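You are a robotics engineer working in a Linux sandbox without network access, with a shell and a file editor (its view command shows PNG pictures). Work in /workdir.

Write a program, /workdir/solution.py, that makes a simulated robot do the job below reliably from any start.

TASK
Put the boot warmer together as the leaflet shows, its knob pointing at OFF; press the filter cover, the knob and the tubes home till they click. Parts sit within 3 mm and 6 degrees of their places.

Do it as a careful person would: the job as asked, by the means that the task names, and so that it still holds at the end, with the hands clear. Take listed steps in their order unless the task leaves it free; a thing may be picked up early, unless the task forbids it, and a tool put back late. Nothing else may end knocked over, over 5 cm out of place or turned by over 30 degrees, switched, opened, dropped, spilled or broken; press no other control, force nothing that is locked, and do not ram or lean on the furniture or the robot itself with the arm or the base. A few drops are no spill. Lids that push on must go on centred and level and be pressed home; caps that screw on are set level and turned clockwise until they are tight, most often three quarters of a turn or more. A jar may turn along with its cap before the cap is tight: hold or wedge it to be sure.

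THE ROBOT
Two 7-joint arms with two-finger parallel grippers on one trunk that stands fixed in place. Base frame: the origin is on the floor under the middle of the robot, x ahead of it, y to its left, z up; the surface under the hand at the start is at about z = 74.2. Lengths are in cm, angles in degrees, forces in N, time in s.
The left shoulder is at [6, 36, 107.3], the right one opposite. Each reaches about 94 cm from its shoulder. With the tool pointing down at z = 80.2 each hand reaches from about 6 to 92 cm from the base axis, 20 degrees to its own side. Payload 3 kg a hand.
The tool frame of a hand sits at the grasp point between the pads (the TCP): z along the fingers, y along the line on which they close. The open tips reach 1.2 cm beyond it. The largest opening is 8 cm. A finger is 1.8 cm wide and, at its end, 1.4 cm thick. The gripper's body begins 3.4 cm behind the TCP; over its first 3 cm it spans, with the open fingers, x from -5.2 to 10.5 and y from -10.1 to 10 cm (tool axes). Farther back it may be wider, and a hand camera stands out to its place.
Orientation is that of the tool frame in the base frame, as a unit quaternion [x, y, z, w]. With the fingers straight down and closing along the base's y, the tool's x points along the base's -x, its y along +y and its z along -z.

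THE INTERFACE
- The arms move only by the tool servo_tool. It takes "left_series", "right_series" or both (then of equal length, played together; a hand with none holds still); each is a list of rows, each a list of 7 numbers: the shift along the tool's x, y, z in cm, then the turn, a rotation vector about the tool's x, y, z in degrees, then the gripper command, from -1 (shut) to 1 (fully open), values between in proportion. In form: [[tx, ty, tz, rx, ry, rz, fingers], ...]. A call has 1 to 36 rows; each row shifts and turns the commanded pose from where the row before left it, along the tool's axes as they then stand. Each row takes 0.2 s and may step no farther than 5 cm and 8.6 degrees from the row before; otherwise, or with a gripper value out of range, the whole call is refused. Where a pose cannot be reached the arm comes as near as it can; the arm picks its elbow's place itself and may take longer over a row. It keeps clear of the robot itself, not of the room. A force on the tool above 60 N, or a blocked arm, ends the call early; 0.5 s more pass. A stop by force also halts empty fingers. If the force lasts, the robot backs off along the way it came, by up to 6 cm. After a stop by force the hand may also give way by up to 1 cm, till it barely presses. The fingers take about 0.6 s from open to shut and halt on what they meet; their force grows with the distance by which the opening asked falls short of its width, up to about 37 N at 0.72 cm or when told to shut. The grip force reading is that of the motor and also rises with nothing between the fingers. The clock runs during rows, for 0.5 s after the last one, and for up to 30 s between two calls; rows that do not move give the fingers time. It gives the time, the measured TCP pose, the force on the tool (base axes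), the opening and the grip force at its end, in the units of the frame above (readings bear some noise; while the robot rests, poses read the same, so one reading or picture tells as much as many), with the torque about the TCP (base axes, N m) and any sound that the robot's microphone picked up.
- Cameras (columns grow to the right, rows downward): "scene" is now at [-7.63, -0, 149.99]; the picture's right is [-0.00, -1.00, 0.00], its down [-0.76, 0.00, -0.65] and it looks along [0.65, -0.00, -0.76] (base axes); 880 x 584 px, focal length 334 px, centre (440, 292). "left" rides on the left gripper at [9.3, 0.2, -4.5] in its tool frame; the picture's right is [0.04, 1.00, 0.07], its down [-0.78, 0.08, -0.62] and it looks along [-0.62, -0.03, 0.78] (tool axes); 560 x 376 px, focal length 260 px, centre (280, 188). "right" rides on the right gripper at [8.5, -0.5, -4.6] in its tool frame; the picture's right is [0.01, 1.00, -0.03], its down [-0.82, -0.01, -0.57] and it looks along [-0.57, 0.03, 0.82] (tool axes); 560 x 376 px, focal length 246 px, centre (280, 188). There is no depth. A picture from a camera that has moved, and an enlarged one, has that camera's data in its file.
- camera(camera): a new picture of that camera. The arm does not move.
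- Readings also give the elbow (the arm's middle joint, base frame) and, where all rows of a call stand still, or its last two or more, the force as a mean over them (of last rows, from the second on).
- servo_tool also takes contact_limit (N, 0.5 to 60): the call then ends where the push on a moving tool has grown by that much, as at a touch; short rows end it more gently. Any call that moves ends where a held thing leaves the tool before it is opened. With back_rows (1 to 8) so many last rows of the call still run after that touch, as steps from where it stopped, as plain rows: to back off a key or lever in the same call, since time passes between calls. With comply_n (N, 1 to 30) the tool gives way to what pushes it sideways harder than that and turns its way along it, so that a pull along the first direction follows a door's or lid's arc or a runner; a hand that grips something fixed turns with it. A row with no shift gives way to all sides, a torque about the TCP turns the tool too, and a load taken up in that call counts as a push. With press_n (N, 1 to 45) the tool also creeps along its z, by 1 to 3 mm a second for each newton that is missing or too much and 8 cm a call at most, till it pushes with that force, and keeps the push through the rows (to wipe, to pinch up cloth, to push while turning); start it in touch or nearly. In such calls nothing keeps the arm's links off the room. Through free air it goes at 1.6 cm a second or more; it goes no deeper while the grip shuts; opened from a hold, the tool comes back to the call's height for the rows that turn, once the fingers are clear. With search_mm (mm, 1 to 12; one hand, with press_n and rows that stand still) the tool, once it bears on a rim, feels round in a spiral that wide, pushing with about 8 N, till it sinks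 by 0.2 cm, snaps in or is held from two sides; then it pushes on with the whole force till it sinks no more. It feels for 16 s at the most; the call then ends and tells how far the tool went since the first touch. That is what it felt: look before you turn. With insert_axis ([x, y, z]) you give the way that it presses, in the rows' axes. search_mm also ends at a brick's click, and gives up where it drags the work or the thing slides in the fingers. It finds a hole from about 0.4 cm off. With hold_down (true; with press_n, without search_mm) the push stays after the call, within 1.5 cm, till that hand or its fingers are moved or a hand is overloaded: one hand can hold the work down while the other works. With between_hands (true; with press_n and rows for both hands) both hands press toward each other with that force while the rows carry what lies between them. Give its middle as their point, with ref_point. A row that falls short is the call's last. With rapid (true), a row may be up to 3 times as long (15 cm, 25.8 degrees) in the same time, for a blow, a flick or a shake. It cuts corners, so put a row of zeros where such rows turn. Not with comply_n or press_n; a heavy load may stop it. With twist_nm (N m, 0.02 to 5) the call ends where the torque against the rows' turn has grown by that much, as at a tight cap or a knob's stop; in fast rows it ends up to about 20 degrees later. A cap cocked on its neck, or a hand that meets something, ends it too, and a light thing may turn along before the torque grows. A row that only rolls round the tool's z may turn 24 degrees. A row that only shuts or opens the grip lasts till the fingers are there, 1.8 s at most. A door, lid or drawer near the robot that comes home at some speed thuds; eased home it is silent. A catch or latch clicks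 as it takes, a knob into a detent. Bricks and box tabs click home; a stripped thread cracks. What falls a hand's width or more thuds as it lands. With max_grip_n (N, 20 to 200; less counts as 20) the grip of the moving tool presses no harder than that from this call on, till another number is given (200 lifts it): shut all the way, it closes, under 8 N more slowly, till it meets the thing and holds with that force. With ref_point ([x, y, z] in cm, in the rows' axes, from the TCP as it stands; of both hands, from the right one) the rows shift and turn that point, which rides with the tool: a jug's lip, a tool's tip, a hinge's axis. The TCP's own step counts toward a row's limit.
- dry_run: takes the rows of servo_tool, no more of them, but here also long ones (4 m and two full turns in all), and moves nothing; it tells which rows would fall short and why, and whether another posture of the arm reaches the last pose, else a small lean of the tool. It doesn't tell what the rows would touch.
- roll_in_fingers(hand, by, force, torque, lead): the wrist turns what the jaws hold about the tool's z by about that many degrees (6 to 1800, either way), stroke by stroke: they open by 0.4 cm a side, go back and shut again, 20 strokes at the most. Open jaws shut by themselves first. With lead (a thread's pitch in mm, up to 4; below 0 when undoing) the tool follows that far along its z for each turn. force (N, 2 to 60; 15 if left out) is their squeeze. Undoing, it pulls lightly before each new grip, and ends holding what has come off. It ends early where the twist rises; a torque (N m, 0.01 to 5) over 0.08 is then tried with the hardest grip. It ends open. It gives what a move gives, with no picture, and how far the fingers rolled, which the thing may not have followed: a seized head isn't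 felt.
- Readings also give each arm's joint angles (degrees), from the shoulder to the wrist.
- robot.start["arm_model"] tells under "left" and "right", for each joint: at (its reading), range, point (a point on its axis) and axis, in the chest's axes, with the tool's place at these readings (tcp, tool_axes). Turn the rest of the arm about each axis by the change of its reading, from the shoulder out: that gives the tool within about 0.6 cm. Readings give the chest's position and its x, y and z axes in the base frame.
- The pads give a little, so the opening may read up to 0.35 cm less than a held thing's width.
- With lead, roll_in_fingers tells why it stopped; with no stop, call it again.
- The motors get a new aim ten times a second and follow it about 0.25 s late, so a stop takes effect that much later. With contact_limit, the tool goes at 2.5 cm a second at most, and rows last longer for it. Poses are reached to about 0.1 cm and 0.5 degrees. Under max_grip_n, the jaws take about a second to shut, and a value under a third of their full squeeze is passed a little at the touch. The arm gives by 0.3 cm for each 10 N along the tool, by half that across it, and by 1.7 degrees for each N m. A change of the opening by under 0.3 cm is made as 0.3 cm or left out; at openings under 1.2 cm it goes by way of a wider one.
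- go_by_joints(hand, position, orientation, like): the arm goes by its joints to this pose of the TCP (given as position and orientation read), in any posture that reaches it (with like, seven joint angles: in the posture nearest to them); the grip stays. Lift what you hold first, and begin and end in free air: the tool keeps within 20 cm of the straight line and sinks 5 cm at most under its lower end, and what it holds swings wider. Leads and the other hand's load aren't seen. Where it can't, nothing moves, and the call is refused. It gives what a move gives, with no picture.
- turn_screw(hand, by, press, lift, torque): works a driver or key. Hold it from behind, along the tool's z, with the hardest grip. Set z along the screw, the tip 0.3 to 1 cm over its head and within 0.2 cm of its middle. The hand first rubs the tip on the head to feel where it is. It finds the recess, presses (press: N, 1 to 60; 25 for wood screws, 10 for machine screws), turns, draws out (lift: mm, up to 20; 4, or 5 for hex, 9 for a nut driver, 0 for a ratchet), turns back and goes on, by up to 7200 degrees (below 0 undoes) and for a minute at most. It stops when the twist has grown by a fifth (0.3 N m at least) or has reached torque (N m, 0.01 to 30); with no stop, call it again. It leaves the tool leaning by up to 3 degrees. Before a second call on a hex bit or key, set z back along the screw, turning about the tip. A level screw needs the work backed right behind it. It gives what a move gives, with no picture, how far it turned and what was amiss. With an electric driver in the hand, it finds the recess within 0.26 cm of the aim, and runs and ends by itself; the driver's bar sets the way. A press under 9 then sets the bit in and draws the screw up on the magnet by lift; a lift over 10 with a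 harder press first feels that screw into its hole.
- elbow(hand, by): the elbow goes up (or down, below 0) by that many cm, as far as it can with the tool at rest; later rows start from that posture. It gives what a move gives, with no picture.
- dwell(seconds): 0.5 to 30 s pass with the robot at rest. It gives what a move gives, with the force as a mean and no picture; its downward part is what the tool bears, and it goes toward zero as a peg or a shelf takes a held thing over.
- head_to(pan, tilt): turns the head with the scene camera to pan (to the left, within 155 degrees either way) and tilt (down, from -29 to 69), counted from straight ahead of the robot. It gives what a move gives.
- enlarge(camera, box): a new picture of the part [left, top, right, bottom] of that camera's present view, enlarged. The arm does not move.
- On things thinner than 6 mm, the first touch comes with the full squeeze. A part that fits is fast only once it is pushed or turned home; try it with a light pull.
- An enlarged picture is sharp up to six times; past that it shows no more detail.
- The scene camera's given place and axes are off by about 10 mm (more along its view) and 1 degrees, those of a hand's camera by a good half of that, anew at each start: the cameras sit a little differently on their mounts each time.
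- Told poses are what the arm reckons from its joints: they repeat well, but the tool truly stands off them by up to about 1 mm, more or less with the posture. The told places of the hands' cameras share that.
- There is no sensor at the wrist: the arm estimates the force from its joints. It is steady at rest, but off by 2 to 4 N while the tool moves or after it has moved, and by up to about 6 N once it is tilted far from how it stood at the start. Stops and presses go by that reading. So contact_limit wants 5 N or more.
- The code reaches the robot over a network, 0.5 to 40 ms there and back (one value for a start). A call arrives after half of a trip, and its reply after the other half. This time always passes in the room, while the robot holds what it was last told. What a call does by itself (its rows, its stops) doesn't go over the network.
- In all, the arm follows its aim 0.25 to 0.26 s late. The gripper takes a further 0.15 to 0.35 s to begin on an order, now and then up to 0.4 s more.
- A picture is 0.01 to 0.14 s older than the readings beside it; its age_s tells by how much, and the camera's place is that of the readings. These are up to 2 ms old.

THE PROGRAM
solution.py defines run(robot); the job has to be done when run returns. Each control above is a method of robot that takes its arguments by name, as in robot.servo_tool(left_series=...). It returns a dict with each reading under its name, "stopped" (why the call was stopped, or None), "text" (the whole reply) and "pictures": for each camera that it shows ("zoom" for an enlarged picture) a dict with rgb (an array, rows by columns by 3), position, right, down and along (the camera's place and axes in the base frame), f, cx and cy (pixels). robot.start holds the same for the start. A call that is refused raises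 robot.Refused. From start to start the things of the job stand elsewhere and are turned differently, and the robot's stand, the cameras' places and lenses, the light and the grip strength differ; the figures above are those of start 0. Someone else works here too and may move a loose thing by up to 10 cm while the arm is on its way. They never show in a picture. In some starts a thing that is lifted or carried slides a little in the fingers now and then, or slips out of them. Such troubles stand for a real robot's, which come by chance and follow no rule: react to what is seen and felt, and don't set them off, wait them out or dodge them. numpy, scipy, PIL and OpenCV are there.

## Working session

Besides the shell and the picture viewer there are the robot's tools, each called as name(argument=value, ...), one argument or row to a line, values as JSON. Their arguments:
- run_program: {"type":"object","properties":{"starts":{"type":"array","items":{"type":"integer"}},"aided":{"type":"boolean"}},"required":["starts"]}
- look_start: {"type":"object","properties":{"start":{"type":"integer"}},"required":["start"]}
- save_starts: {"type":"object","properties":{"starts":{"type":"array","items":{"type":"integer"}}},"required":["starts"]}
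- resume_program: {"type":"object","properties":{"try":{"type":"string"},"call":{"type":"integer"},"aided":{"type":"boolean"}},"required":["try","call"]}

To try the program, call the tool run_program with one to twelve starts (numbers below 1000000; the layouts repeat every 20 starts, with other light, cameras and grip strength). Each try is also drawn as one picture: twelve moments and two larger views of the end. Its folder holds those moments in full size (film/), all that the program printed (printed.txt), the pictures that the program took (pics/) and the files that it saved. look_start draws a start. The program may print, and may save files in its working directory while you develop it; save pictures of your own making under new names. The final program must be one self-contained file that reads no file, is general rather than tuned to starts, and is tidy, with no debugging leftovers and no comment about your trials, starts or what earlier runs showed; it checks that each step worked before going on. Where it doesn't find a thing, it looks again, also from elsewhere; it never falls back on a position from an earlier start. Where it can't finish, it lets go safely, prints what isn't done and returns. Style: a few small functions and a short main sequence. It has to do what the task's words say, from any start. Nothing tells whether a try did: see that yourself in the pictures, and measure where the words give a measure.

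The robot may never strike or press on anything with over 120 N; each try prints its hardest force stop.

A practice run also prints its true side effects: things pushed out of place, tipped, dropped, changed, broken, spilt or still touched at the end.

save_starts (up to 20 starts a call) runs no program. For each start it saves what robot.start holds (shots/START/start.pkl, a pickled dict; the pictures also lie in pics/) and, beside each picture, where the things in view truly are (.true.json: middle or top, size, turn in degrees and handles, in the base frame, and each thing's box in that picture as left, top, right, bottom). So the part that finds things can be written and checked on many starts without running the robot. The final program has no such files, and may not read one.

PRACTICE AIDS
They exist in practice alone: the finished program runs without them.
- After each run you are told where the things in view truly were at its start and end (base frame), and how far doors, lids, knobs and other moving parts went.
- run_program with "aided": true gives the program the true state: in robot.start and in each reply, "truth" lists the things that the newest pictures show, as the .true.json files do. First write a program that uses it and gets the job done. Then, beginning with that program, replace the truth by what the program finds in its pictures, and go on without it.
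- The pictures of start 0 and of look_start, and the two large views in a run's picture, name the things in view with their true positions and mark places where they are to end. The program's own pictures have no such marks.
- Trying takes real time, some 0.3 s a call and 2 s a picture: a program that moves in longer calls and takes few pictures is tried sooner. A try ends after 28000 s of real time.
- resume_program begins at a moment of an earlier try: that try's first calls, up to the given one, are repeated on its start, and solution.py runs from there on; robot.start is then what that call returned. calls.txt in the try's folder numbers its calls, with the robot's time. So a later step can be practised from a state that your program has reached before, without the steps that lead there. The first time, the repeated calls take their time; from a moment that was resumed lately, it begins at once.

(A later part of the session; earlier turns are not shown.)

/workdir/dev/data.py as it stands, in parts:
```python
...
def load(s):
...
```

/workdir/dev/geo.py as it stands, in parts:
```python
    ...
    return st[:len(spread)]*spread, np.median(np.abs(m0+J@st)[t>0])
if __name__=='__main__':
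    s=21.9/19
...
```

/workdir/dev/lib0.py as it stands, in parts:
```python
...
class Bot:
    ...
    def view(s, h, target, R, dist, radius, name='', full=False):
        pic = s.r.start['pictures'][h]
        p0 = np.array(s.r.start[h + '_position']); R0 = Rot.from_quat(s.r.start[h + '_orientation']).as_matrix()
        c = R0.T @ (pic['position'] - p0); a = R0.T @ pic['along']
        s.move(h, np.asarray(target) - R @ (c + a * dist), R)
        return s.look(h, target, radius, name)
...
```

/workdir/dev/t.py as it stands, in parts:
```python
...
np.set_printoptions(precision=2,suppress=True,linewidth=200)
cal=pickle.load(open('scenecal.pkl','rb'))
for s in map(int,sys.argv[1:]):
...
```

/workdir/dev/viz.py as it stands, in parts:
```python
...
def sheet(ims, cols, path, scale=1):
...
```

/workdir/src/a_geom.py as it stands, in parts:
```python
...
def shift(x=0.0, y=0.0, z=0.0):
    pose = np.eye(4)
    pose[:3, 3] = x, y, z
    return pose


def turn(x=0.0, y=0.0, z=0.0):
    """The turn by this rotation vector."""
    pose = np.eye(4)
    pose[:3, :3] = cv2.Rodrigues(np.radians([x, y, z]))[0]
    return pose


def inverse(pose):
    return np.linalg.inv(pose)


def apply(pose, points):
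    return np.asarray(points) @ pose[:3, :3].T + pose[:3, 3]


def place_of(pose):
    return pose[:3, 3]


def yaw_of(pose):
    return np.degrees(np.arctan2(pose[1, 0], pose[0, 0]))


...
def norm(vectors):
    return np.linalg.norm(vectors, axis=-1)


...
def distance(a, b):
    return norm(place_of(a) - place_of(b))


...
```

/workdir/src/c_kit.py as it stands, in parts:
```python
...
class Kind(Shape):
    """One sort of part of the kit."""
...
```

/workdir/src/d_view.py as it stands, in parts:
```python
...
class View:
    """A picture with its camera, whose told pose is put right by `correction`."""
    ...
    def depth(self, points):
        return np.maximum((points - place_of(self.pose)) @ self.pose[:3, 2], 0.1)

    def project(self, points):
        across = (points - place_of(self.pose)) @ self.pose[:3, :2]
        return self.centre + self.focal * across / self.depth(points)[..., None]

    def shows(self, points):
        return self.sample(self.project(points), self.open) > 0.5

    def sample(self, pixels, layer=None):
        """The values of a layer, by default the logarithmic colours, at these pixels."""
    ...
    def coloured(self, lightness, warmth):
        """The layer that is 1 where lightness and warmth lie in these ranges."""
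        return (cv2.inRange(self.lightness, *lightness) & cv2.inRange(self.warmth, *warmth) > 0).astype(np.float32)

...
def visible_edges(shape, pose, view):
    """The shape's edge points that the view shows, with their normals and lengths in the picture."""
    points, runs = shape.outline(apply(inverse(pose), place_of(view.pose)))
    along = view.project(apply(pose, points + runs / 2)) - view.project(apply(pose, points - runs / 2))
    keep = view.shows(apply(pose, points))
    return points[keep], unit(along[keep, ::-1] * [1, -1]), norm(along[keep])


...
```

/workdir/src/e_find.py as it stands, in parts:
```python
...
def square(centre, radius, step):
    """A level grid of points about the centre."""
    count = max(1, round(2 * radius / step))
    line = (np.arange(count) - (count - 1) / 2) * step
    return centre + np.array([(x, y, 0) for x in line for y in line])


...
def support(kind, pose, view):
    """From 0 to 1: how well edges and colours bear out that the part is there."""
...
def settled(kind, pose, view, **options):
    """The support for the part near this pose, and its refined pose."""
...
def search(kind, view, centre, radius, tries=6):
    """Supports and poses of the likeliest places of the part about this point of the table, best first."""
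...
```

View /workdir/start0/pics/000_scene.png

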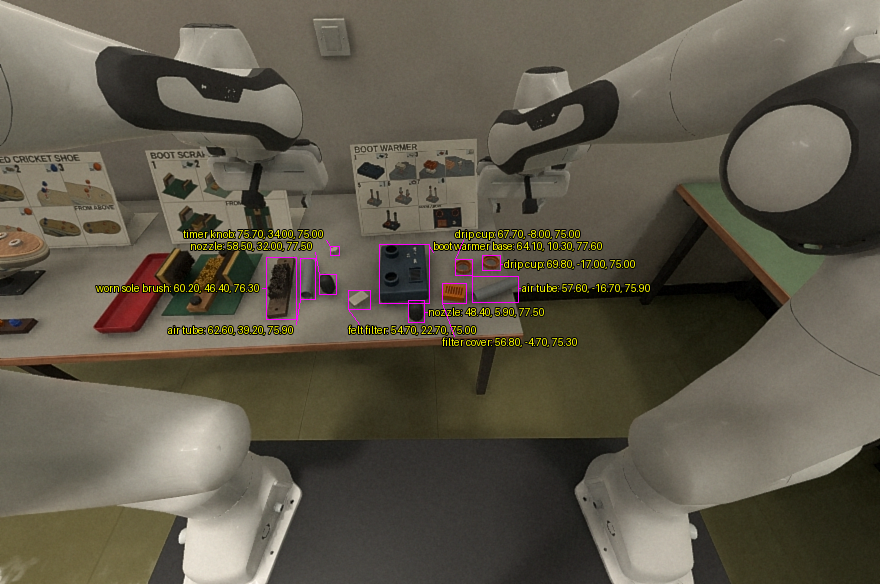

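```bash
cd /workdir && cat dev/e5.py dev/e4.py; cat dev/o1.txt dev/o2.txt; ls runs runs/009*| head -80
```

```text
def run(robot):
    b = Bot(robot); T = b.truth
    chest = shift(*robot.start['chest position']); chest[:3, :3] = np.transpose(robot.start['chest axes'])
    K = {h: Kinematics(robot.start['arm_model'][h], chest) for h in HANDS}
    def go(h, p, R):
        G = shift(*p); G[:3, :3] = R
        q, ok = K[h].solve([G]); t0 = b.s['time_s']; q0 = np.array(b.s[h + '_joint angles'])
        if not ok[0]: print('no ik', h, p); return False
        try: r = b.take(robot.go_by_joints(hand=h, position=[float(a) for a in p], orientation=Rot.from_matrix(R).as_quat().tolist(), like=q[0].tolist()))
        except robot.Refused as e: print('refused', e, h, q0.round(), q[0].round()); return False
        if r['stopped'] or np.abs(np.array(r[h + '_joint angles']) - q[0]).max() > 6: print(h, q[0].round(), r[h + '_joint angles'], r['stopped'])
        return True
    go('left', np.array([36, 50, 114.]), down(20)); go('right', np.array([36, -50, 114.]), down(-20))
    sc = b.shot('scene', 'full'); c = np.array(b.find('base', T)[0]['centre'])
    b.zoom('scene', sc, c + [0, 5, 0], 42, 'wide'); b.zoom('scene', sc, c, 14, 'sbase'); b.zoom('scene', sc, c + [26, 0, 10], 22, 'leaf')
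    for h in HANDS:
        pic = robot.start['pictures'][h]
        p0 = np.array(robot.start[h + '_position']); R0 = Rot.from_quat(robot.start[h + '_orientation']).as_matrix()
        cc = R0.T @ (pic['position'] - p0); a = R0.T @ pic['along']; y0 = K[h].bearing(c)
        for yaw, pitch, d in [(0, -25, 48), (-75, 0, 30), (0, 15, 24), (75, 0, 30), (0, -10, 42)]:
            R = down(y0 + yaw, pitch)
            if go(h, c - R @ (cc + a * d), R): b.look(h, c, 12, f'cal_{h}')
        b.shot(h, 'over_' + h)
        go(h, np.array([36, 50 if h == 'left' else -50, 114.]), down(0))
    seen = {}
    for e in b.log:
        for t in e['truth']:
            if t['name'] == 'leaflet': seen[str(t['centre'])] = t
    print([(t['centre'], t['size'], t['yaw']) for t in seen.values()])
S = 21.9 / 19; Z = 73.3; YAW = -92.6; UP = np.array([0, 0, 1.])
def on_base(x, y, z): return np.array([66.39, -16.56, Z]) + S * rot('z', YAW) @ [x, y, z]
def wrap(a, p=360): return (a + p / 2) % p - p / 2
def pick(b, h, p, R, width, **kw):
    b.g[h] = min(1, (width + 2) / 4 - 1)
    b.move(h, p + 14 * UP, R); b.move(h, p, R, step=2)
    b.grip(h, 0, **kw); b.move(h, p + 14 * UP, R); b.shot(h, 'held'); b.look(h, p + 13.5 * UP, 3.5, 'heldz')
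def run(robot):
    b = Bot(robot); h = 'right'
    robot.start['pictures'][h] = b.shot(h); sc = b.shot('scene'); T = b.truth
    side = lambda n: (b.zoom('scene', sc, on_base(5.38, 3.14, 12), 13, 'S' + n), b.tell('tube', 'base', 'cup', 'nozzle'))
    d = rot('z', 111) @ [1, 0, 0]
    p = np.array([70.3, -38.9, Z + 1.8]) - d * 5.3
    b.move(h, [62, -30, 100])
    pick(b, h, p, down(-69, 45), 3.6); b.tell('tube')
    b.move(h, [62, -35, 105])
    R = down(20, -45); p = on_base(5.38, 3.14, 4.5) + 12.8 * UP
    b.move(h, p + 10 * UP, R); b.move(h, p + 3 * UP, R); b.move(h, p + 2.7 * UP, R); b.shot(h, 'tube_over'); print(p); side('over')
    b.move(h, p - 0.2 * UP, R, step=0.3, contact_limit=6); b.shot(h, 'tube_touch')
    ax = [float(a) for a in b.pose(h)[1].T @ -UP]
    b.still(h, 8, press_n=15, insert_axis=ax, search_mm=4)
    b.still(h, 12, press_n=45, insert_axis=ax, comply_n=5); side('pressed')
    b.grip(h, 5); b.move(h, p + 10 * UP, R); b.move(h, p + 8 * UP, down(0)); b.grip(h, 2.0)
    b.move(h, p + 4.5 * UP, down(0)); b.shot(h, 'tube_top')
    b.move(h, p + 2 * UP, down(0), step=0.4, contact_limit=6)
    b.still(h, 12, press_n=45); side('pressed2')
    b.move(h, p + 12 * UP, down(0))
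    t = b.find('cup', T)[0]
    b.move(h, [50, -35, 100])
    pick(b, h, np.r_[t['centre'][:2], Z + 1.9], down(0), 5.8, max_grip_n=20)
    top = on_base(5.38, 3.14, 17.5); R = down(0)
    b.move(h, [50, -35, 102]); b.move(h, top + 6 * UP, R); b.move(h, top + 2.5 * UP, R); b.shot(h, 'cup_over')
    b.move(h, top - 3.1 * UP, R, step=0.4, contact_limit=6); b.shot(h, 'cup_on'); side('cup')
    b.grip(h, 7); b.still(h, 5); b.move(h, top + 10 * UP, R); b.shot(h, 'cup_done'); side('cup2')
    t = b.find('nozzle', T)[0]
    b.move(h, [55, 10, 104])
    pick(b, h, np.r_[t['centre'][:2], Z + 4.5], down(0), 4.4, max_grip_n=200)
    b.move(h, [55, 10, 104]); b.move(h, top + 10 * UP, R); b.move(h, top + 5.2 * UP, R); b.shot(h, 'noz_over')
    b.zoom('scene', sc, top + 3 * UP, 7, 'Snoz')
    b.move(h, top + 2.5 * UP, R, step=0.3, contact_limit=6)
    b.still(h, 8, press_n=15, search_mm=4); b.still(h, 8, press_n=30)
    b.grip(h, 6); b.move(h, top + 14 * UP, R); b.shot(h, 'noz_done'); side('noz2')
0 felt .61 r.00 f.59 | cover .71 r.67 f.46 | knob .00 r.40 f.49 | tube .59/.63 r.00 f.47 | cup .70/.69 r.64 f.52 | nozzle .72/.70 r.63 f.30 8
1 felt .59 r.00 f.52 | cover .69 r.70 f.33 | knob .74 r.52 f.54 | tube .67/.70 r.00 f.46 | cup .77/.75 r.69 f.41 | nozzle .71/.81 r.68 f.43 9
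2 felt .60 r.00 f.52 | cover .77 r.69 f.52 | knob .00 r.45 f.49 | tube .60/.58 r.00 f.58 | cup .73/.53 r.67 f.50 | nozzle .72/.77 r.64 f.35 8
3 felt .57 r.00 f.50 | cover .79 r.61 f.49 | knob .75 r.50 f.66 | tube .63/.60 r.00 f.58 | cup .76/.56 r.67 f.46 | nozzle .75/.65 r.70 f.41 9
4 felt .00 r.53 f.54 | cover .78 r.68 f.43 | knob .70 r.68 f.56 | tube .60/.62 r.00 f.51 | cup .72/.76 r.67 f.51 | nozzle .72/.78 r.63 f.19 7
5 felt .62 r.39 f.46 | cover .71 r.72 f.62 | knob .00 r.46 f.55 | tube .56/.66 r.00 f.47 | cup .74/.75 r.66 f.72 | nozzle .72/.79 r.67 f.42 8
6 felt .57 r.00 f.55 | cover .70 r.68 f.43 | knob .00 r.49 f.40 | tube .00/.61 r.65 f.46 | cup .73/.73 r.68 f.58 | nozzle .75/.78 r.68 f.44 8
7 felt .58 r.00 f.50 | cover .67 r.64 f.37 | knob .00 r.47 f.49 | tube .62/.67 r.00 f.51 | cup .73/.58 r.64 f.39 | nozzle .76/.62 r.63 f.46 8
8 felt .57 r.00 f.50 | cover .78 r.71 f.57 | knob .00 r.43 f.48 | tube .66/.59 r.00 f.56 | cup .71/.76 r.67 f.57 | nozzle .66/.69 r.68 f.41 9
9 felt .65 r.00 f.51 | cover .76 r.71 f.51 | knob .00 r.45 f.59 | tube .62/.58 r.00 f.48 | cup .75/.78 r.70 f.44 | nozzle .69/.81 r.65 f.47 7
10 felt .66 r.62 f.50 | cover .75 r.65 f.45 | knob .77 r.55 f.58 | tube .59/.65 r.00 f.48 | cup .70/.75 r.70 f.42 | nozzle .69/.75 r.66 f.34 10
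11 felt .54 r.00 f.55 | cover .66 r.66 f.63 | knob .00 r.52 f.55 | tube .63/.62 r.00 f.47 | cup .72/.70 r.60 f.57 | nozzle .77/.69 r.69 f.40 10
12 felt .58 r.00 f.48 | cover .58 r.66 f.36 | knob .00 r.43 f.54 | tube .52/.00 r.57 f.46 | cup .75/.77 r.68 f.35 | nozzle .72/.74 r.70 f.46 9
13 felt .61 r.00 f.53 | cover .80 r.71 f.41 | knob .00 r.47 f.55 | tube .59/.57 r.00 f.57 | cup .75/.76 r.67 f.48 | nozzle .60/.59 r.58 f.40 9
14 felt .59 r.00 f.56 | cover .70 r.47 f.43 | knob .41 r.44 f.60 | tube .50/.58 r.00 f.51 | cup .73/.74 r.66 f.46 | nozzle .76/.70 r.70 f.33 8
15 felt .66 r.00 f.49 | cover .80 r.66 f.58 | knob .00 r.00 f.61 | tube .64/.69 r.00 f.56 | cup .75/.76 r.68 f.59 | nozzle .76/.76 r.64 f.45 8
16 felt .68 r.63 f.52 | cover .76 r.67 f.41 | knob .00 r.43 f.54 | tube .69/.55 r.00 f.52 | cup .76/.75 r.69 f.45 | nozzle .71/.75 r.66 f.29 7
17 felt .67 r.53 f.59 | cover .77 r.67 f.45 | knob .65 r.67 f.44 | tube .00/.61 r.53 f.59 | cup .72/.75 r.67 f.44 | nozzle .78/.78 r.64 f.41 8
18 felt .61 r.46 f.50 | cover .72 r.70 f.48 | knob .00 r.71 f.57 | tube .63/.57 r.00 f.49 | cup .74/.79 r.68 f.68 | nozzle .68/.72 r.68 f.44 9
19 felt .62 r.50 f.50 | cover .73 r.66 f.28 | knob .00 r.45 f.53 | tube .63/.54 r.00 f.49 | cup .58/.76 r.70 f.46 | nozzle .79/.66 r.68 f.44 8
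runs:
002_start0
003_start3
004_start3
005_start3
006_start3
007_start32
008_start0
008_start1
008_start2
008_start3
008_start4
008_start5
008_start6
008_start7
008_start8
008_start9
009_start10
009_start11
009_start12
009_start13
009_start14
009_start15
009_start16
009_start17
009_start18
009_start19

runs/009_start10:
calls.txt
film
film.png
log.pkl
pics
printed.txt
solution.py

runs/009_start11:
calls.txt
film
film.png
log.pkl
pics
printed.txt
solution.py

runs/009_start12:
calls.txt
film
film.png
log.pkl
pics
printed.txt
solution.py

runs/009_start13:
calls.txt
film
film.png
log.pkl
pics
printed.txt
solution.py

runs/009_start14:
calls.txt
film
film.png
log.pkl
pics
printed.txt
solution.py

runs/009_start15:
calls.txt
film
film.png
log.pkl
pics
printed.txt
```

```bash
cd /workdir/dev && cat > t2.py <<'E'
from data import *
ims=[]
for s in [4,8,12,17]:
    L,P,scale,z,T=load(s)
    e=[e for e in L if e['name']=='wide'][0]; ims.append(np.clip(e['pic']['rgb']*1.3,0,255).astype(np.uint8))
sheet(ims,2,'/tmp/a.png')
E
python3 t2.py
```

```text
(no output)
```

View /tmp/a.png

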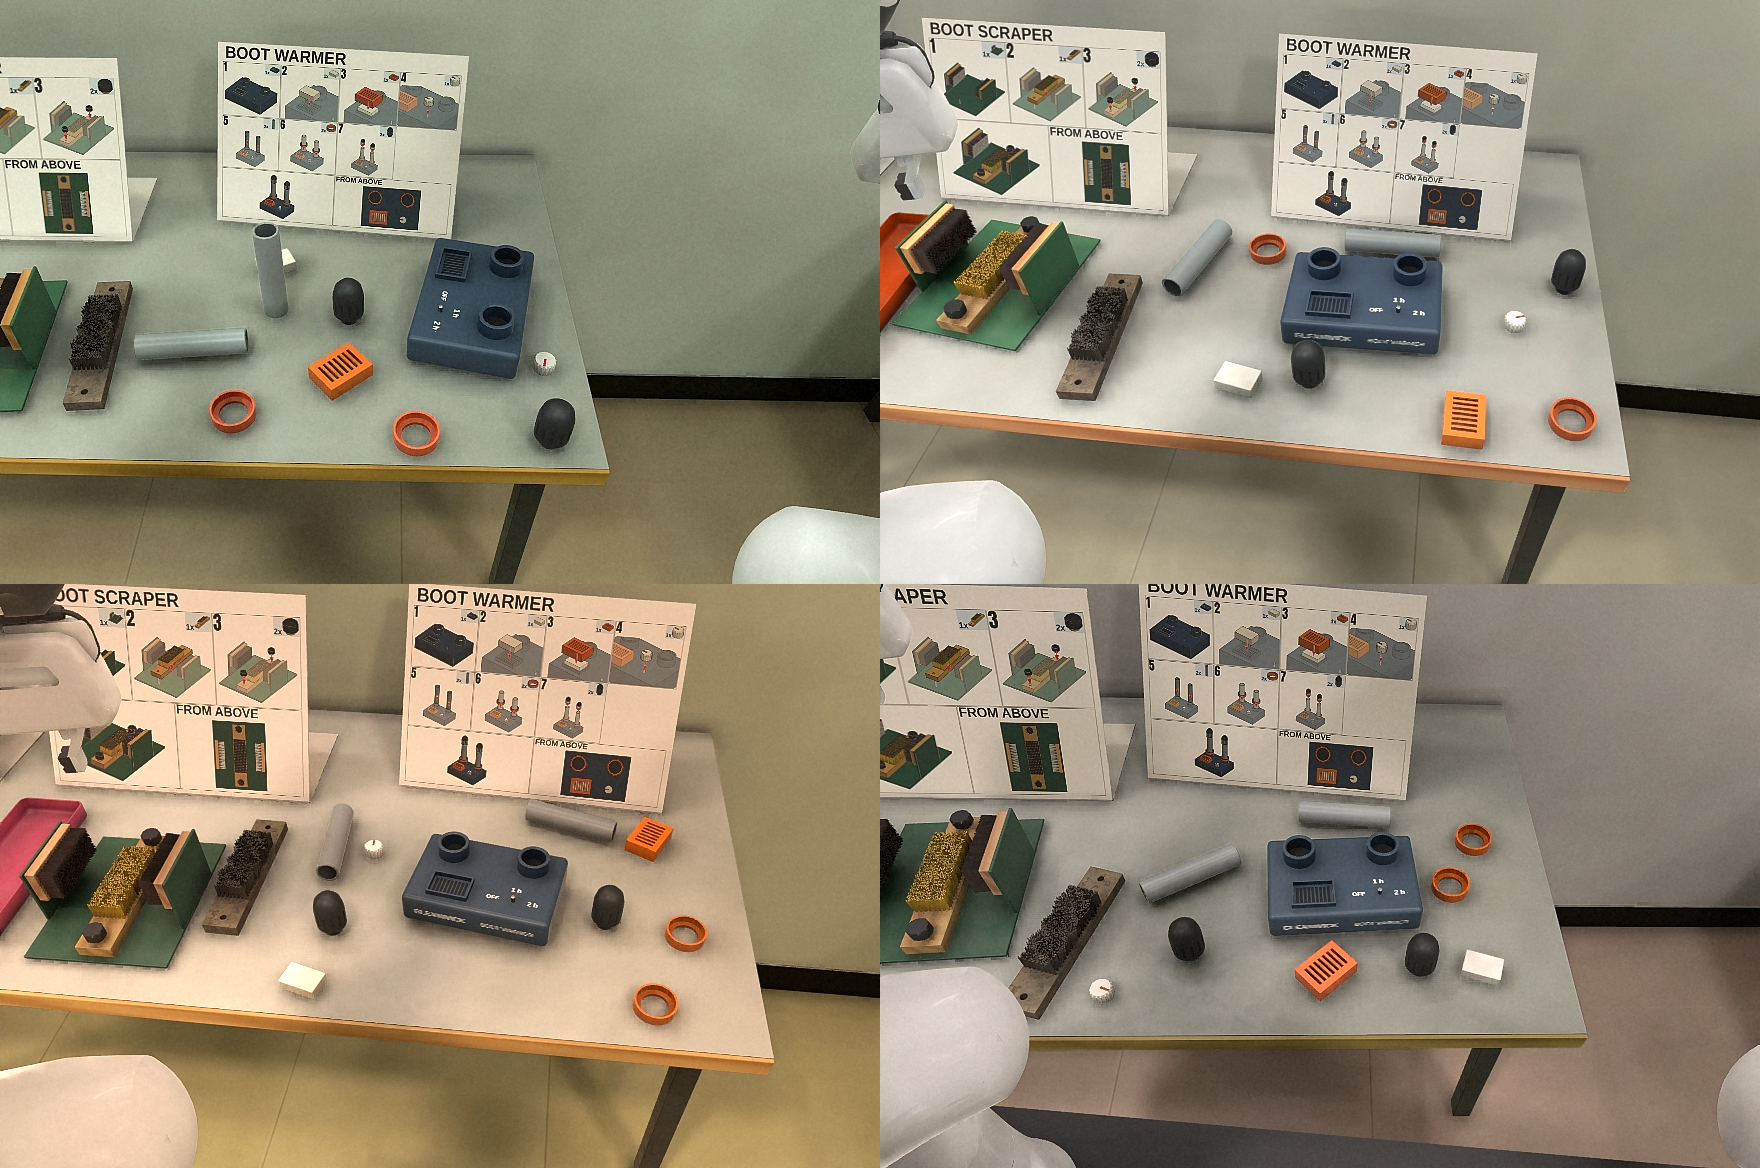

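```bash
cd /workdir/dev && cat > t2.py <<'E'
from data import *
np.set_printoptions(precision=1,suppress=True,linewidth=200)
for s in range(20):
    L,P,scale,z,T=load(s); B=[p for n,p in P if n=='base'][0]
    lf=sorted([t for t in T if t['name']=='leaflet'],key=lambda t:abs(t['centre'][1]-B[1,3]))
    out=[]
    for t in lf[:2]:
        F=shift(*t['centre'][:2],z)@turn(z=t['yaw'])
        sz=t['size']
        if sz[0]>sz[1]: F=F@turn(z=90); sz=[sz[1],sz[0],sz[2]]
        if F[0,0]<0: F=F@turn(z=180)
        F=F@shift(-sz[0]/2)
        for n,p in P:
            k=Kind(n,scale); q=inverse(F)@p@shift(*k.middle)
            if q[0,3]>(-14 if n!='base' else -22) and abs(q[1,3])<sz[1]/2+6:
                a=np.degrees(np.arctan2(q[1,2],q[0,2])) if abs(q[2,2])<.5 else yaw_of(q)
                out.append(f"{n}{'*' if n=='tube' and q[2,2]>.5 else ''} {q[0,3]:.1f},{q[1,3]:.1f} a{a:.0f}")
    print(s,f"s{scale:.2f} w{sz[1]/2:.0f}",' | '.join(out))
E
python3 t2.py
```

```text
0 s1.07 w20 base -20.5,6.1 a-1
1 s1.12 w22 base -14.0,0.1 a-3 | nozzle -5.0,19.8 a-179 | cover -11.9,-13.6 a-144
2 s1.13 w22 base -17.9,4.1 a-104 | cup -4.9,-0.0 a-3 | knob -5.3,-13.0 a98 | tube -5.4,27.7 a-93
3 s1.15 w21 base -21.5,-2.2 a-92 | cup -7.0,-10.8 a112 | nozzle -7.0,2.2 a54 | tube -11.3,25.6 a-35
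4 s1.19 w20 base -17.3,-23.9 a173 | felt -10.2,7.3 a124
5 s1.10 w23 nozzle -13.0,26.0 a10 | cup -9.6,-28.4 a77 | tube -8.5,-11.7 a-162
6 s1.13 w21 knob -4.8,-7.2 a28 | tube -6.9,10.2 a-104
7 s1.11 w20 base -18.5,-3.4 a-127 | knob -8.2,-22.0 a-93
8 s1.16 w20 base -19.8,1.1 a-87 | cup -8.7,18.3 a39 | tube -5.2,-1.2 a93
9 s1.14 w23 base -19.7,-10.2 a11 | nozzle -8.7,18.5 a-86
10 s1.23 w21 base -17.0,7.5 a-87 | nozzle -8.6,26.5 a88
11 s1.09 w21 base -21.5,4.7 a-162 | cup -11.7,-10.8 a12 | tube -7.6,-26.0 a99
12 s1.09 w22 cover -7.5,-19.8 a156 | tube -5.8,-7.4 a78
13 s1.12 w20 base -17.9,8.1 a-92 | nozzle -5.5,9.2 a115
14 s1.16 w21 base -18.1,-2.5 a-74 | tube* -4.4,-6.0 a-16 | tube -4.7,-20.4 a-88
15 s1.22 w23 base -21.1,4.3 a-13
16 s1.09 w21 base -16.2,-15.9 a-94 | nozzle -13.2,16.0 a157
17 s1.12 w22 base -20.6,-13.3 a-80 | tube -5.6,-12.2 a-88
18 s1.22 w20 base -20.8,2.7 a-98 | cup -7.2,-21.9 a-30 | nozzle -6.0,14.3 a152 | cover -10.4,21.6 a-14
19 s1.08 w20 base -16.4,5.3 a-104 | cup -4.5,-2.9 a-105
```

```bash
cd /workdir/dev && cat > t2.py <<'E'
from data import *
ims=[]
def canny(v,lo,hi):
    t=np.clip((v.tones-2.6)*80,0,255)
    dx,dy=[(cv2.Sobel(v.tones,-1,*o)*1000).astype(np.int16) for o in ((1,0),(0,1))]
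    return cv2.Canny(dx,dy,lo,hi,L2gradient=True)
for s,n in [(4,'wide'),(12,'wide'),(17,'sbase'),(12,'sbase')]:
    L,P,scale,z,T=load(s)
    e=[e for e in L if e['name']==n][0]; im=np.clip(e['pic']['rgb']*1.3,0,255).astype(np.uint8)
    v=View(e['pic']); im[canny(v,100,200)>0]=(255,255,0); ims.append(im)
sheet(ims,2,'/tmp/a.png')
E
python3 t2.py
```

```text
(no output)
```

View /tmp/a.png

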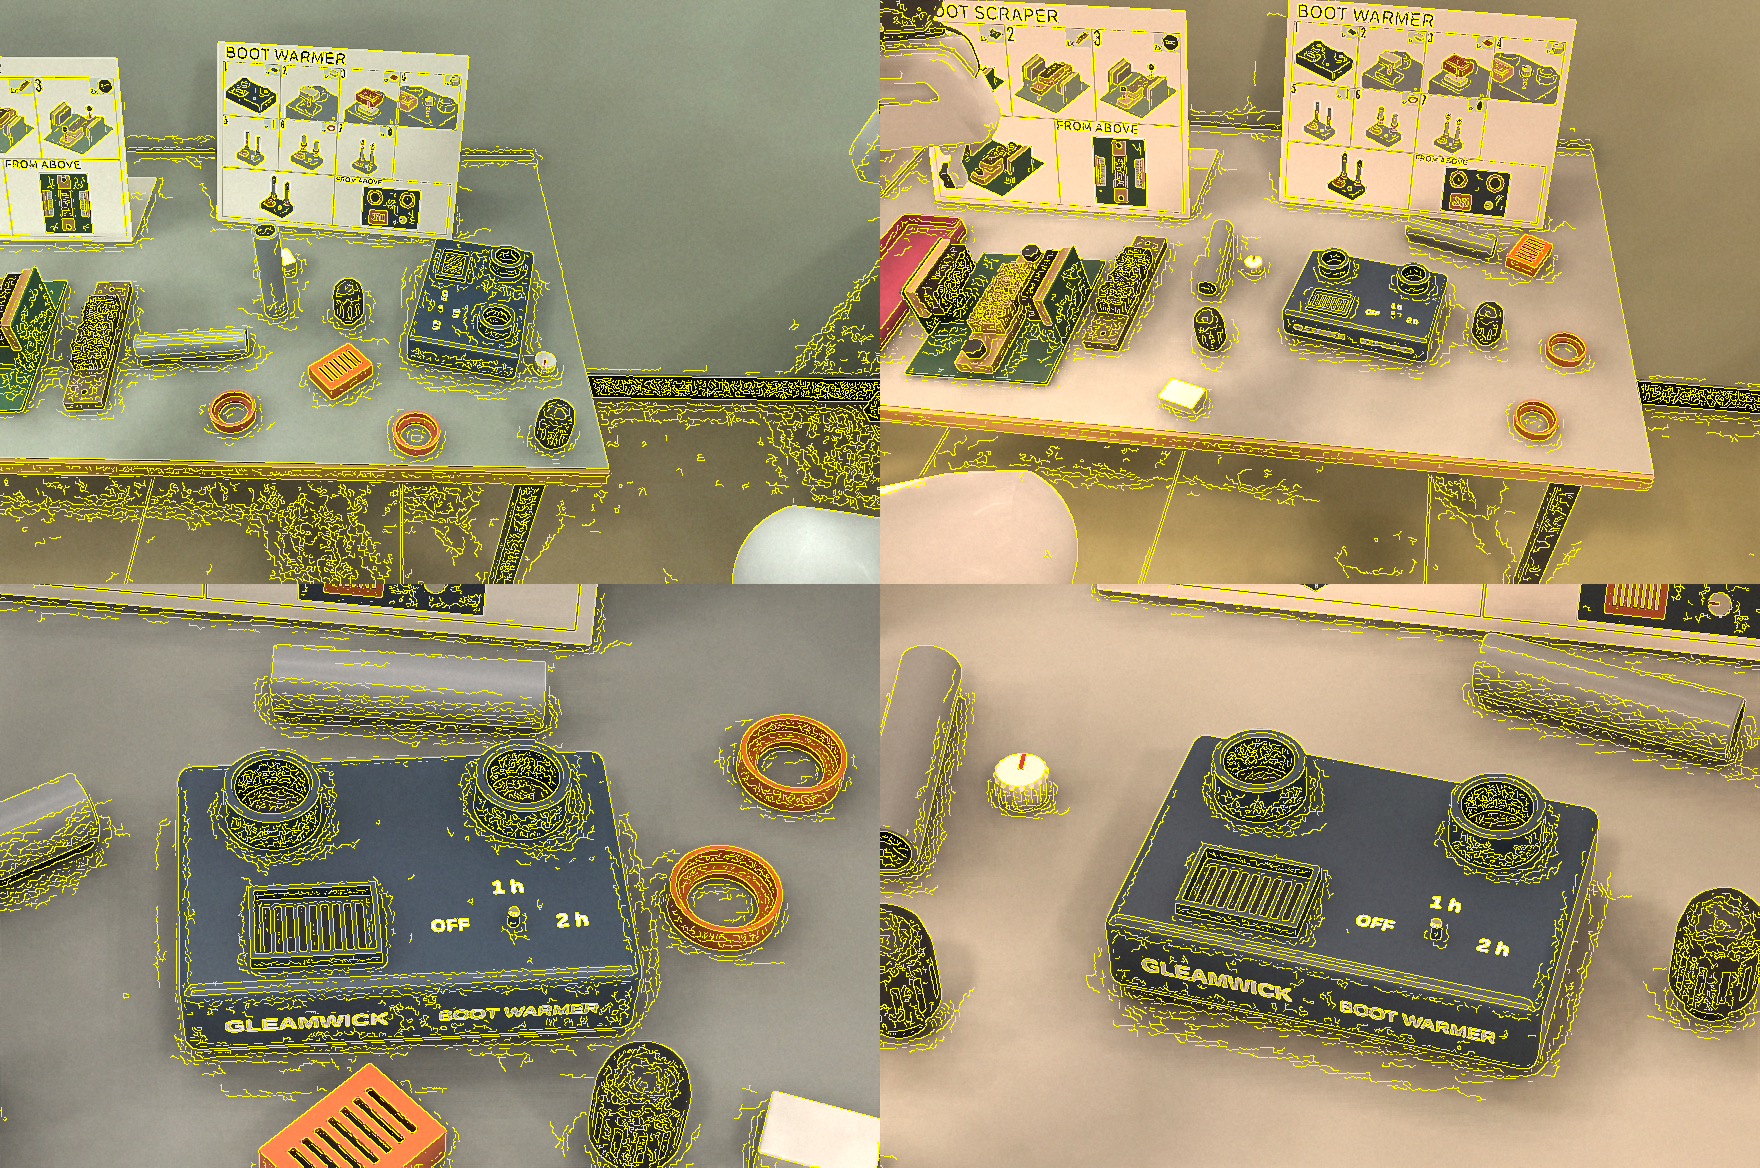

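```bash
cd /workdir/dev && cat > cands.py <<'E'
from data import *
cal=pickle.load(open('scenecal.pkl','rb'))
for s in map(int,sys.argv[1:]):
    L,P,scale,z,T=load(s); B=[p for n,p in P if n=='base'][0]; out=[]
    for nm,rad,tries in (('wide',42,10),('sbase',22,6)):
        e=[e for e in L if e['name']==nm][0]; v=View(e['pic'],cal[s])
        v.table_tone=np.median(v.sample(v.project(square(place_of(B),22,1))),0)
        for n in ['felt','cover','knob','tube','cup','nozzle']:
            k=Kind(n,scale); tr=[p@shift(*k.middle) for m,p in P if m==n]
            R=search(k,v,place_of(B),rad,tries=tries)
            good=lambda p,t: distance(p,t)<1.5 and abs(abs(p[2,2]) - abs(t[2,2]))<.1 and (n=='tube' or p[2,2]>0)
            for a,p in R:
                if not any(good(p,t) for t in tr): out.append((nm,n,'r' if any(distance(p,t)<3 for t in tr) else 'f',p))
            for t in tr:
                if v.shows(apply(t,k.inner_points)).all():
                    p=settled(k,t,v)[1]; out.append((nm,n,'t',p)); out.append((nm,n,'T',t))
    pickle.dump(out,open(f'/tmp/c{s}.pkl','wb'))
E
export OMP_NUM_THREADS=1 OPENBLAS_NUM_THREADS=1; (python3 cands.py 0 1 2 3 4 5 6 7 8 9 & python3 cands.py 10 11 12 13 14 15 16 17 18 19; wait)
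cat > t3.py <<'E'
from data import *
import collections
np.set_printoptions(precision=2,suppress=True,linewidth=200)
cal=pickle.load(open('scenecal.pkl','rb'))
def edges(pic):
    t=np.log(pic['rgb'].astype(np.float32)+40); b=cv2.GaussianBlur(t,(0,0),1.0)-cv2.GaussianBlur(t,(0,0),3)
    return t,b
def feats(kind,pose,view):
    points,normals,lengths=visible_edges(kind,pose,view)
    inner=apply(pose,kind.inner_points); inner=inner[view.shows(inner)]
    if len(inner)<8 or len(points)<8: return [0,0,0,0]
    px=view.project(apply(pose,points)); per=view.focal/view.depth(place_of(pose))
    x,y=normals.T
    g=np.max([ (view.sample(px+k*normals*max(.7,.05*per),view.G)*np.c_[x*x-y*y,2*x*y]).sum(1) for k in (-1,0,1)],0)
    met=np.average(np.clip(g,0,1),weights=lengths)
    near=np.zeros(view.size[::-1],np.uint8); hull=near.copy(); ring=near.copy()
    al=normals[:,::-1]*[1,-1]*lengths[:,None]/2
    cv2.polylines(near,list(np.stack([px-al,px+al],1).round().astype(np.int32)),False,1,int(max(3,.3*per)))
    H=cv2.convexHull(px.round().astype(np.int32)); cv2.fillConvexPoly(hull,H,1); cv2.polylines(hull,[H],True,1,int(1.6*per))
    E=view.E
    expl=E[near>0].sum()/(E[hull>0].sum()+1e-6)
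    colour=view.sample(view.project(inner),view.coloured(*COLOURS[kind.name])).mean()
    return [met,expl,colour,support(kind,pose,view)]
def crisp(pic):
    t=np.log(pic['rgb'].astype(np.float32)+40)
    def tensor(s):
        b=cv2.GaussianBlur(t,(0,0),s); dx,dy=(cv2.Sobel(b,-1,*o,scale=1/8) for o in ((1,0),(0,1)))
        return [(a*b).sum(2) for a,b in ((dx,dx),(dy,dy),(dx,dy))]
    xx,yy,xy=tensor(1); a,b,_=tensor(3)
    m=np.maximum(np.sqrt(xx+yy)-np.sqrt(a+b),0); m=m*m/(m*m+.02**2)
    return np.dstack([xx-yy,2*xy])*(m/(xx+yy+1e-9))[...,None]
if __name__=='__main__':
  D=collections.defaultdict(list)
  for s in range(20):
    L,P,scale,z,T=load(s); B=[p for n,p in P if n=='base'][0]; V={}
    for nm in ('wide','sbase'):
        e=[e for e in L if e['name']==nm][0]; v=V[nm]=View(e['pic'],cal[s]); v.G=crisp(e['pic']); v.E=norm(v.G)**2
        v.table_tone=np.median(v.sample(v.project(square(place_of(B),22,1))),0)
    K={n:Kind(n,scale) for n in SOLIDS}
    for nm,n,lab,p in pickle.load(open(f'/tmp/c{s}.pkl','rb')): D[nm,n,lab].append(feats(K[n],p,V[nm])+[s,*p[:2,3]])
  pickle.dump(dict(D),open('/tmp/D.pkl','wb'))
  for nm in ('wide','sbase'):
    for n in ['felt','cover','knob','tube','cup','nozzle']:
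        line=''
        for lab in 'trf':
            a=np.array(D[nm,n,lab])
            if len(a):
                sc=a[:,0]*a[:,1]*np.minimum(1,a[:,2]/.7); line+=f" {lab}{len(a)} {np.median(a[:,:3],0)} {np.percentile(sc,[0,10,50] if lab=='t' else [50,90,100])}"
        print(nm,n,line.replace('0.','.'))
E
python3 t3.py
```

```text
wide felt  t20 [.72 .88 1.  ] [.21 .56 .65] r7 [.56 .66 1.  ] [.37 .51 .55] f174 [.51 .7  1.  ] [.35 .43 .52]
wide cover  t20 [.91 .99 1.  ] [.73 .83 .89] r21 [.69 .62 1.  ] [.43 .56 .64] f159 [.37 .68 .52] [.19 .29 .64]
wide knob  t20 [.75 .85 .98] [.25 .59 .63] r26 [.74 .73 .97] [.54 .58 .6 ] f168 [.54 .55 .91] [.27 .42 .52]
wide tube  t40 [.64 .53 .98] [.01 .01 .35] r2 [.43 .35 .91] [.18 .3  .33] f160 [.47 .47 .82] [.21 .31 .39]
wide cup  t40 [.89 .99 1.  ] [.58 .8  .88] r68 [.7  .79 .91] [.55 .66 .76] f92 [.5  .68 .92] [.33 .44 .69]
wide nozzle  t40 [.87 .69 1.  ] [.43 .55 .61] r41 [.79 .7  1.  ] [.55 .61 .64] f119 [.43 .39 .56] [.12 .2  .25]
sbase felt  t5 [.79 .89 1.  ] [.7  .7  .71] r3 [.5  .75 1.  ] [.37 .41 .42] f111 [.4  .48 .98] [.18 .32 .42]
sbase cover  t7 [.95 .97 .97] [.89 .9  .93] r17 [.46 .36 .9 ] [.2  .37 .62] f81 [.24 .41 .48] [.06 .15 .48]
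sbase knob  t7 [.73 .77 .94] [.5  .52 .56] r18 [.56 .55 .94] [.31 .42 .44] f100 [.43 .46 1.  ] [.18 .32 .44]
sbase tube  t9 [.7  .54 .98] [.02 .22 .4 ] r1 [.41 .33 1.  ] [.14 .14 .14] f108 [.33 .28 .77] [.09 .14 .29]
sbase cup  t10 [.88 .92 1.  ] [.52 .59 .81] r23 [.51 .55 .94] [.29 .37 .41] f59 [.32 .42 .85] [.14 .19 .32]
sbase nozzle  t12 [.69 .54 1.  ] [.26 .3  .35] r23 [.57 .44 1.  ] [.26 .36 .5 ] f78 [.34 .2  .37] [.03 .09 .15]
```

```bash
cd /workdir/dev && cat > t4.py <<'E'
from data import *
cal=pickle.load(open('scenecal.pkl','rb')); D=pickle.load(open('/tmp/D.pkl','rb'))
ims=[]
def crop(nm,n,lab,row):
    s=int(row[4]); L,P,scale,z,T=load(s); e=[e for e in L if e['name']==nm][0]; v=View(e['pic'],cal[s])
    p=[p for a,b,c,p in pickle.load(open(f'/tmp/c{s}.pkl','rb')) if (a,b,c)==(nm,n,lab) and abs(p[0,3]-row[5])<1e-6][0]
    k=Kind(n,scale); c=v.project(place_of(p)); r=k.size.max()*.8*v.focal/v.depth(place_of(p)); f=90/r
    im=cv2.warpAffine(np.clip(e['pic']['rgb']*1.3,0,255).astype(np.uint8),np.array([[f,0,90-f*c[0]],[0,f,90-f*c[1]]]),(180,180))
    for u in (v.project(apply(p,visible_edges(k,p,v)[0]))-c)*f+90: cv2.circle(im,tuple(int(round(a*16)) for a in u),6,(255,255,0),-1,cv2.LINE_AA,4)
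    cv2.putText(im,f"{s} {n} {lab} {row[0]:.2f} {row[1]:.2f} {row[2]:.1f}",(2,12),0,.4,(255,0,255)); ims.append(im)
for nm,n,lab,c in [('wide','tube','t',10),('wide','felt','t',2),('wide','knob','t',2),('wide','cup','t',2),('wide','felt','f',4),('wide','knob','f',4),('wide','tube','f',4),('wide','cup','f',2),('wide','cover','f',2),('sbase','nozzle','t',4),('sbase','knob','t',2),('sbase','cup','t',2)]:
    a=np.array(D[nm,n,lab]); sc=a[:,0]*a[:,1]*np.minimum(1,a[:,2]/.7)
    for i in np.argsort(sc if lab=='t' else -sc)[:c]: crop(nm,n,lab,a[i])
sheet(ims,8,'/tmp/a.png')
E
python3 t4.py
```

```text
(no output)
```

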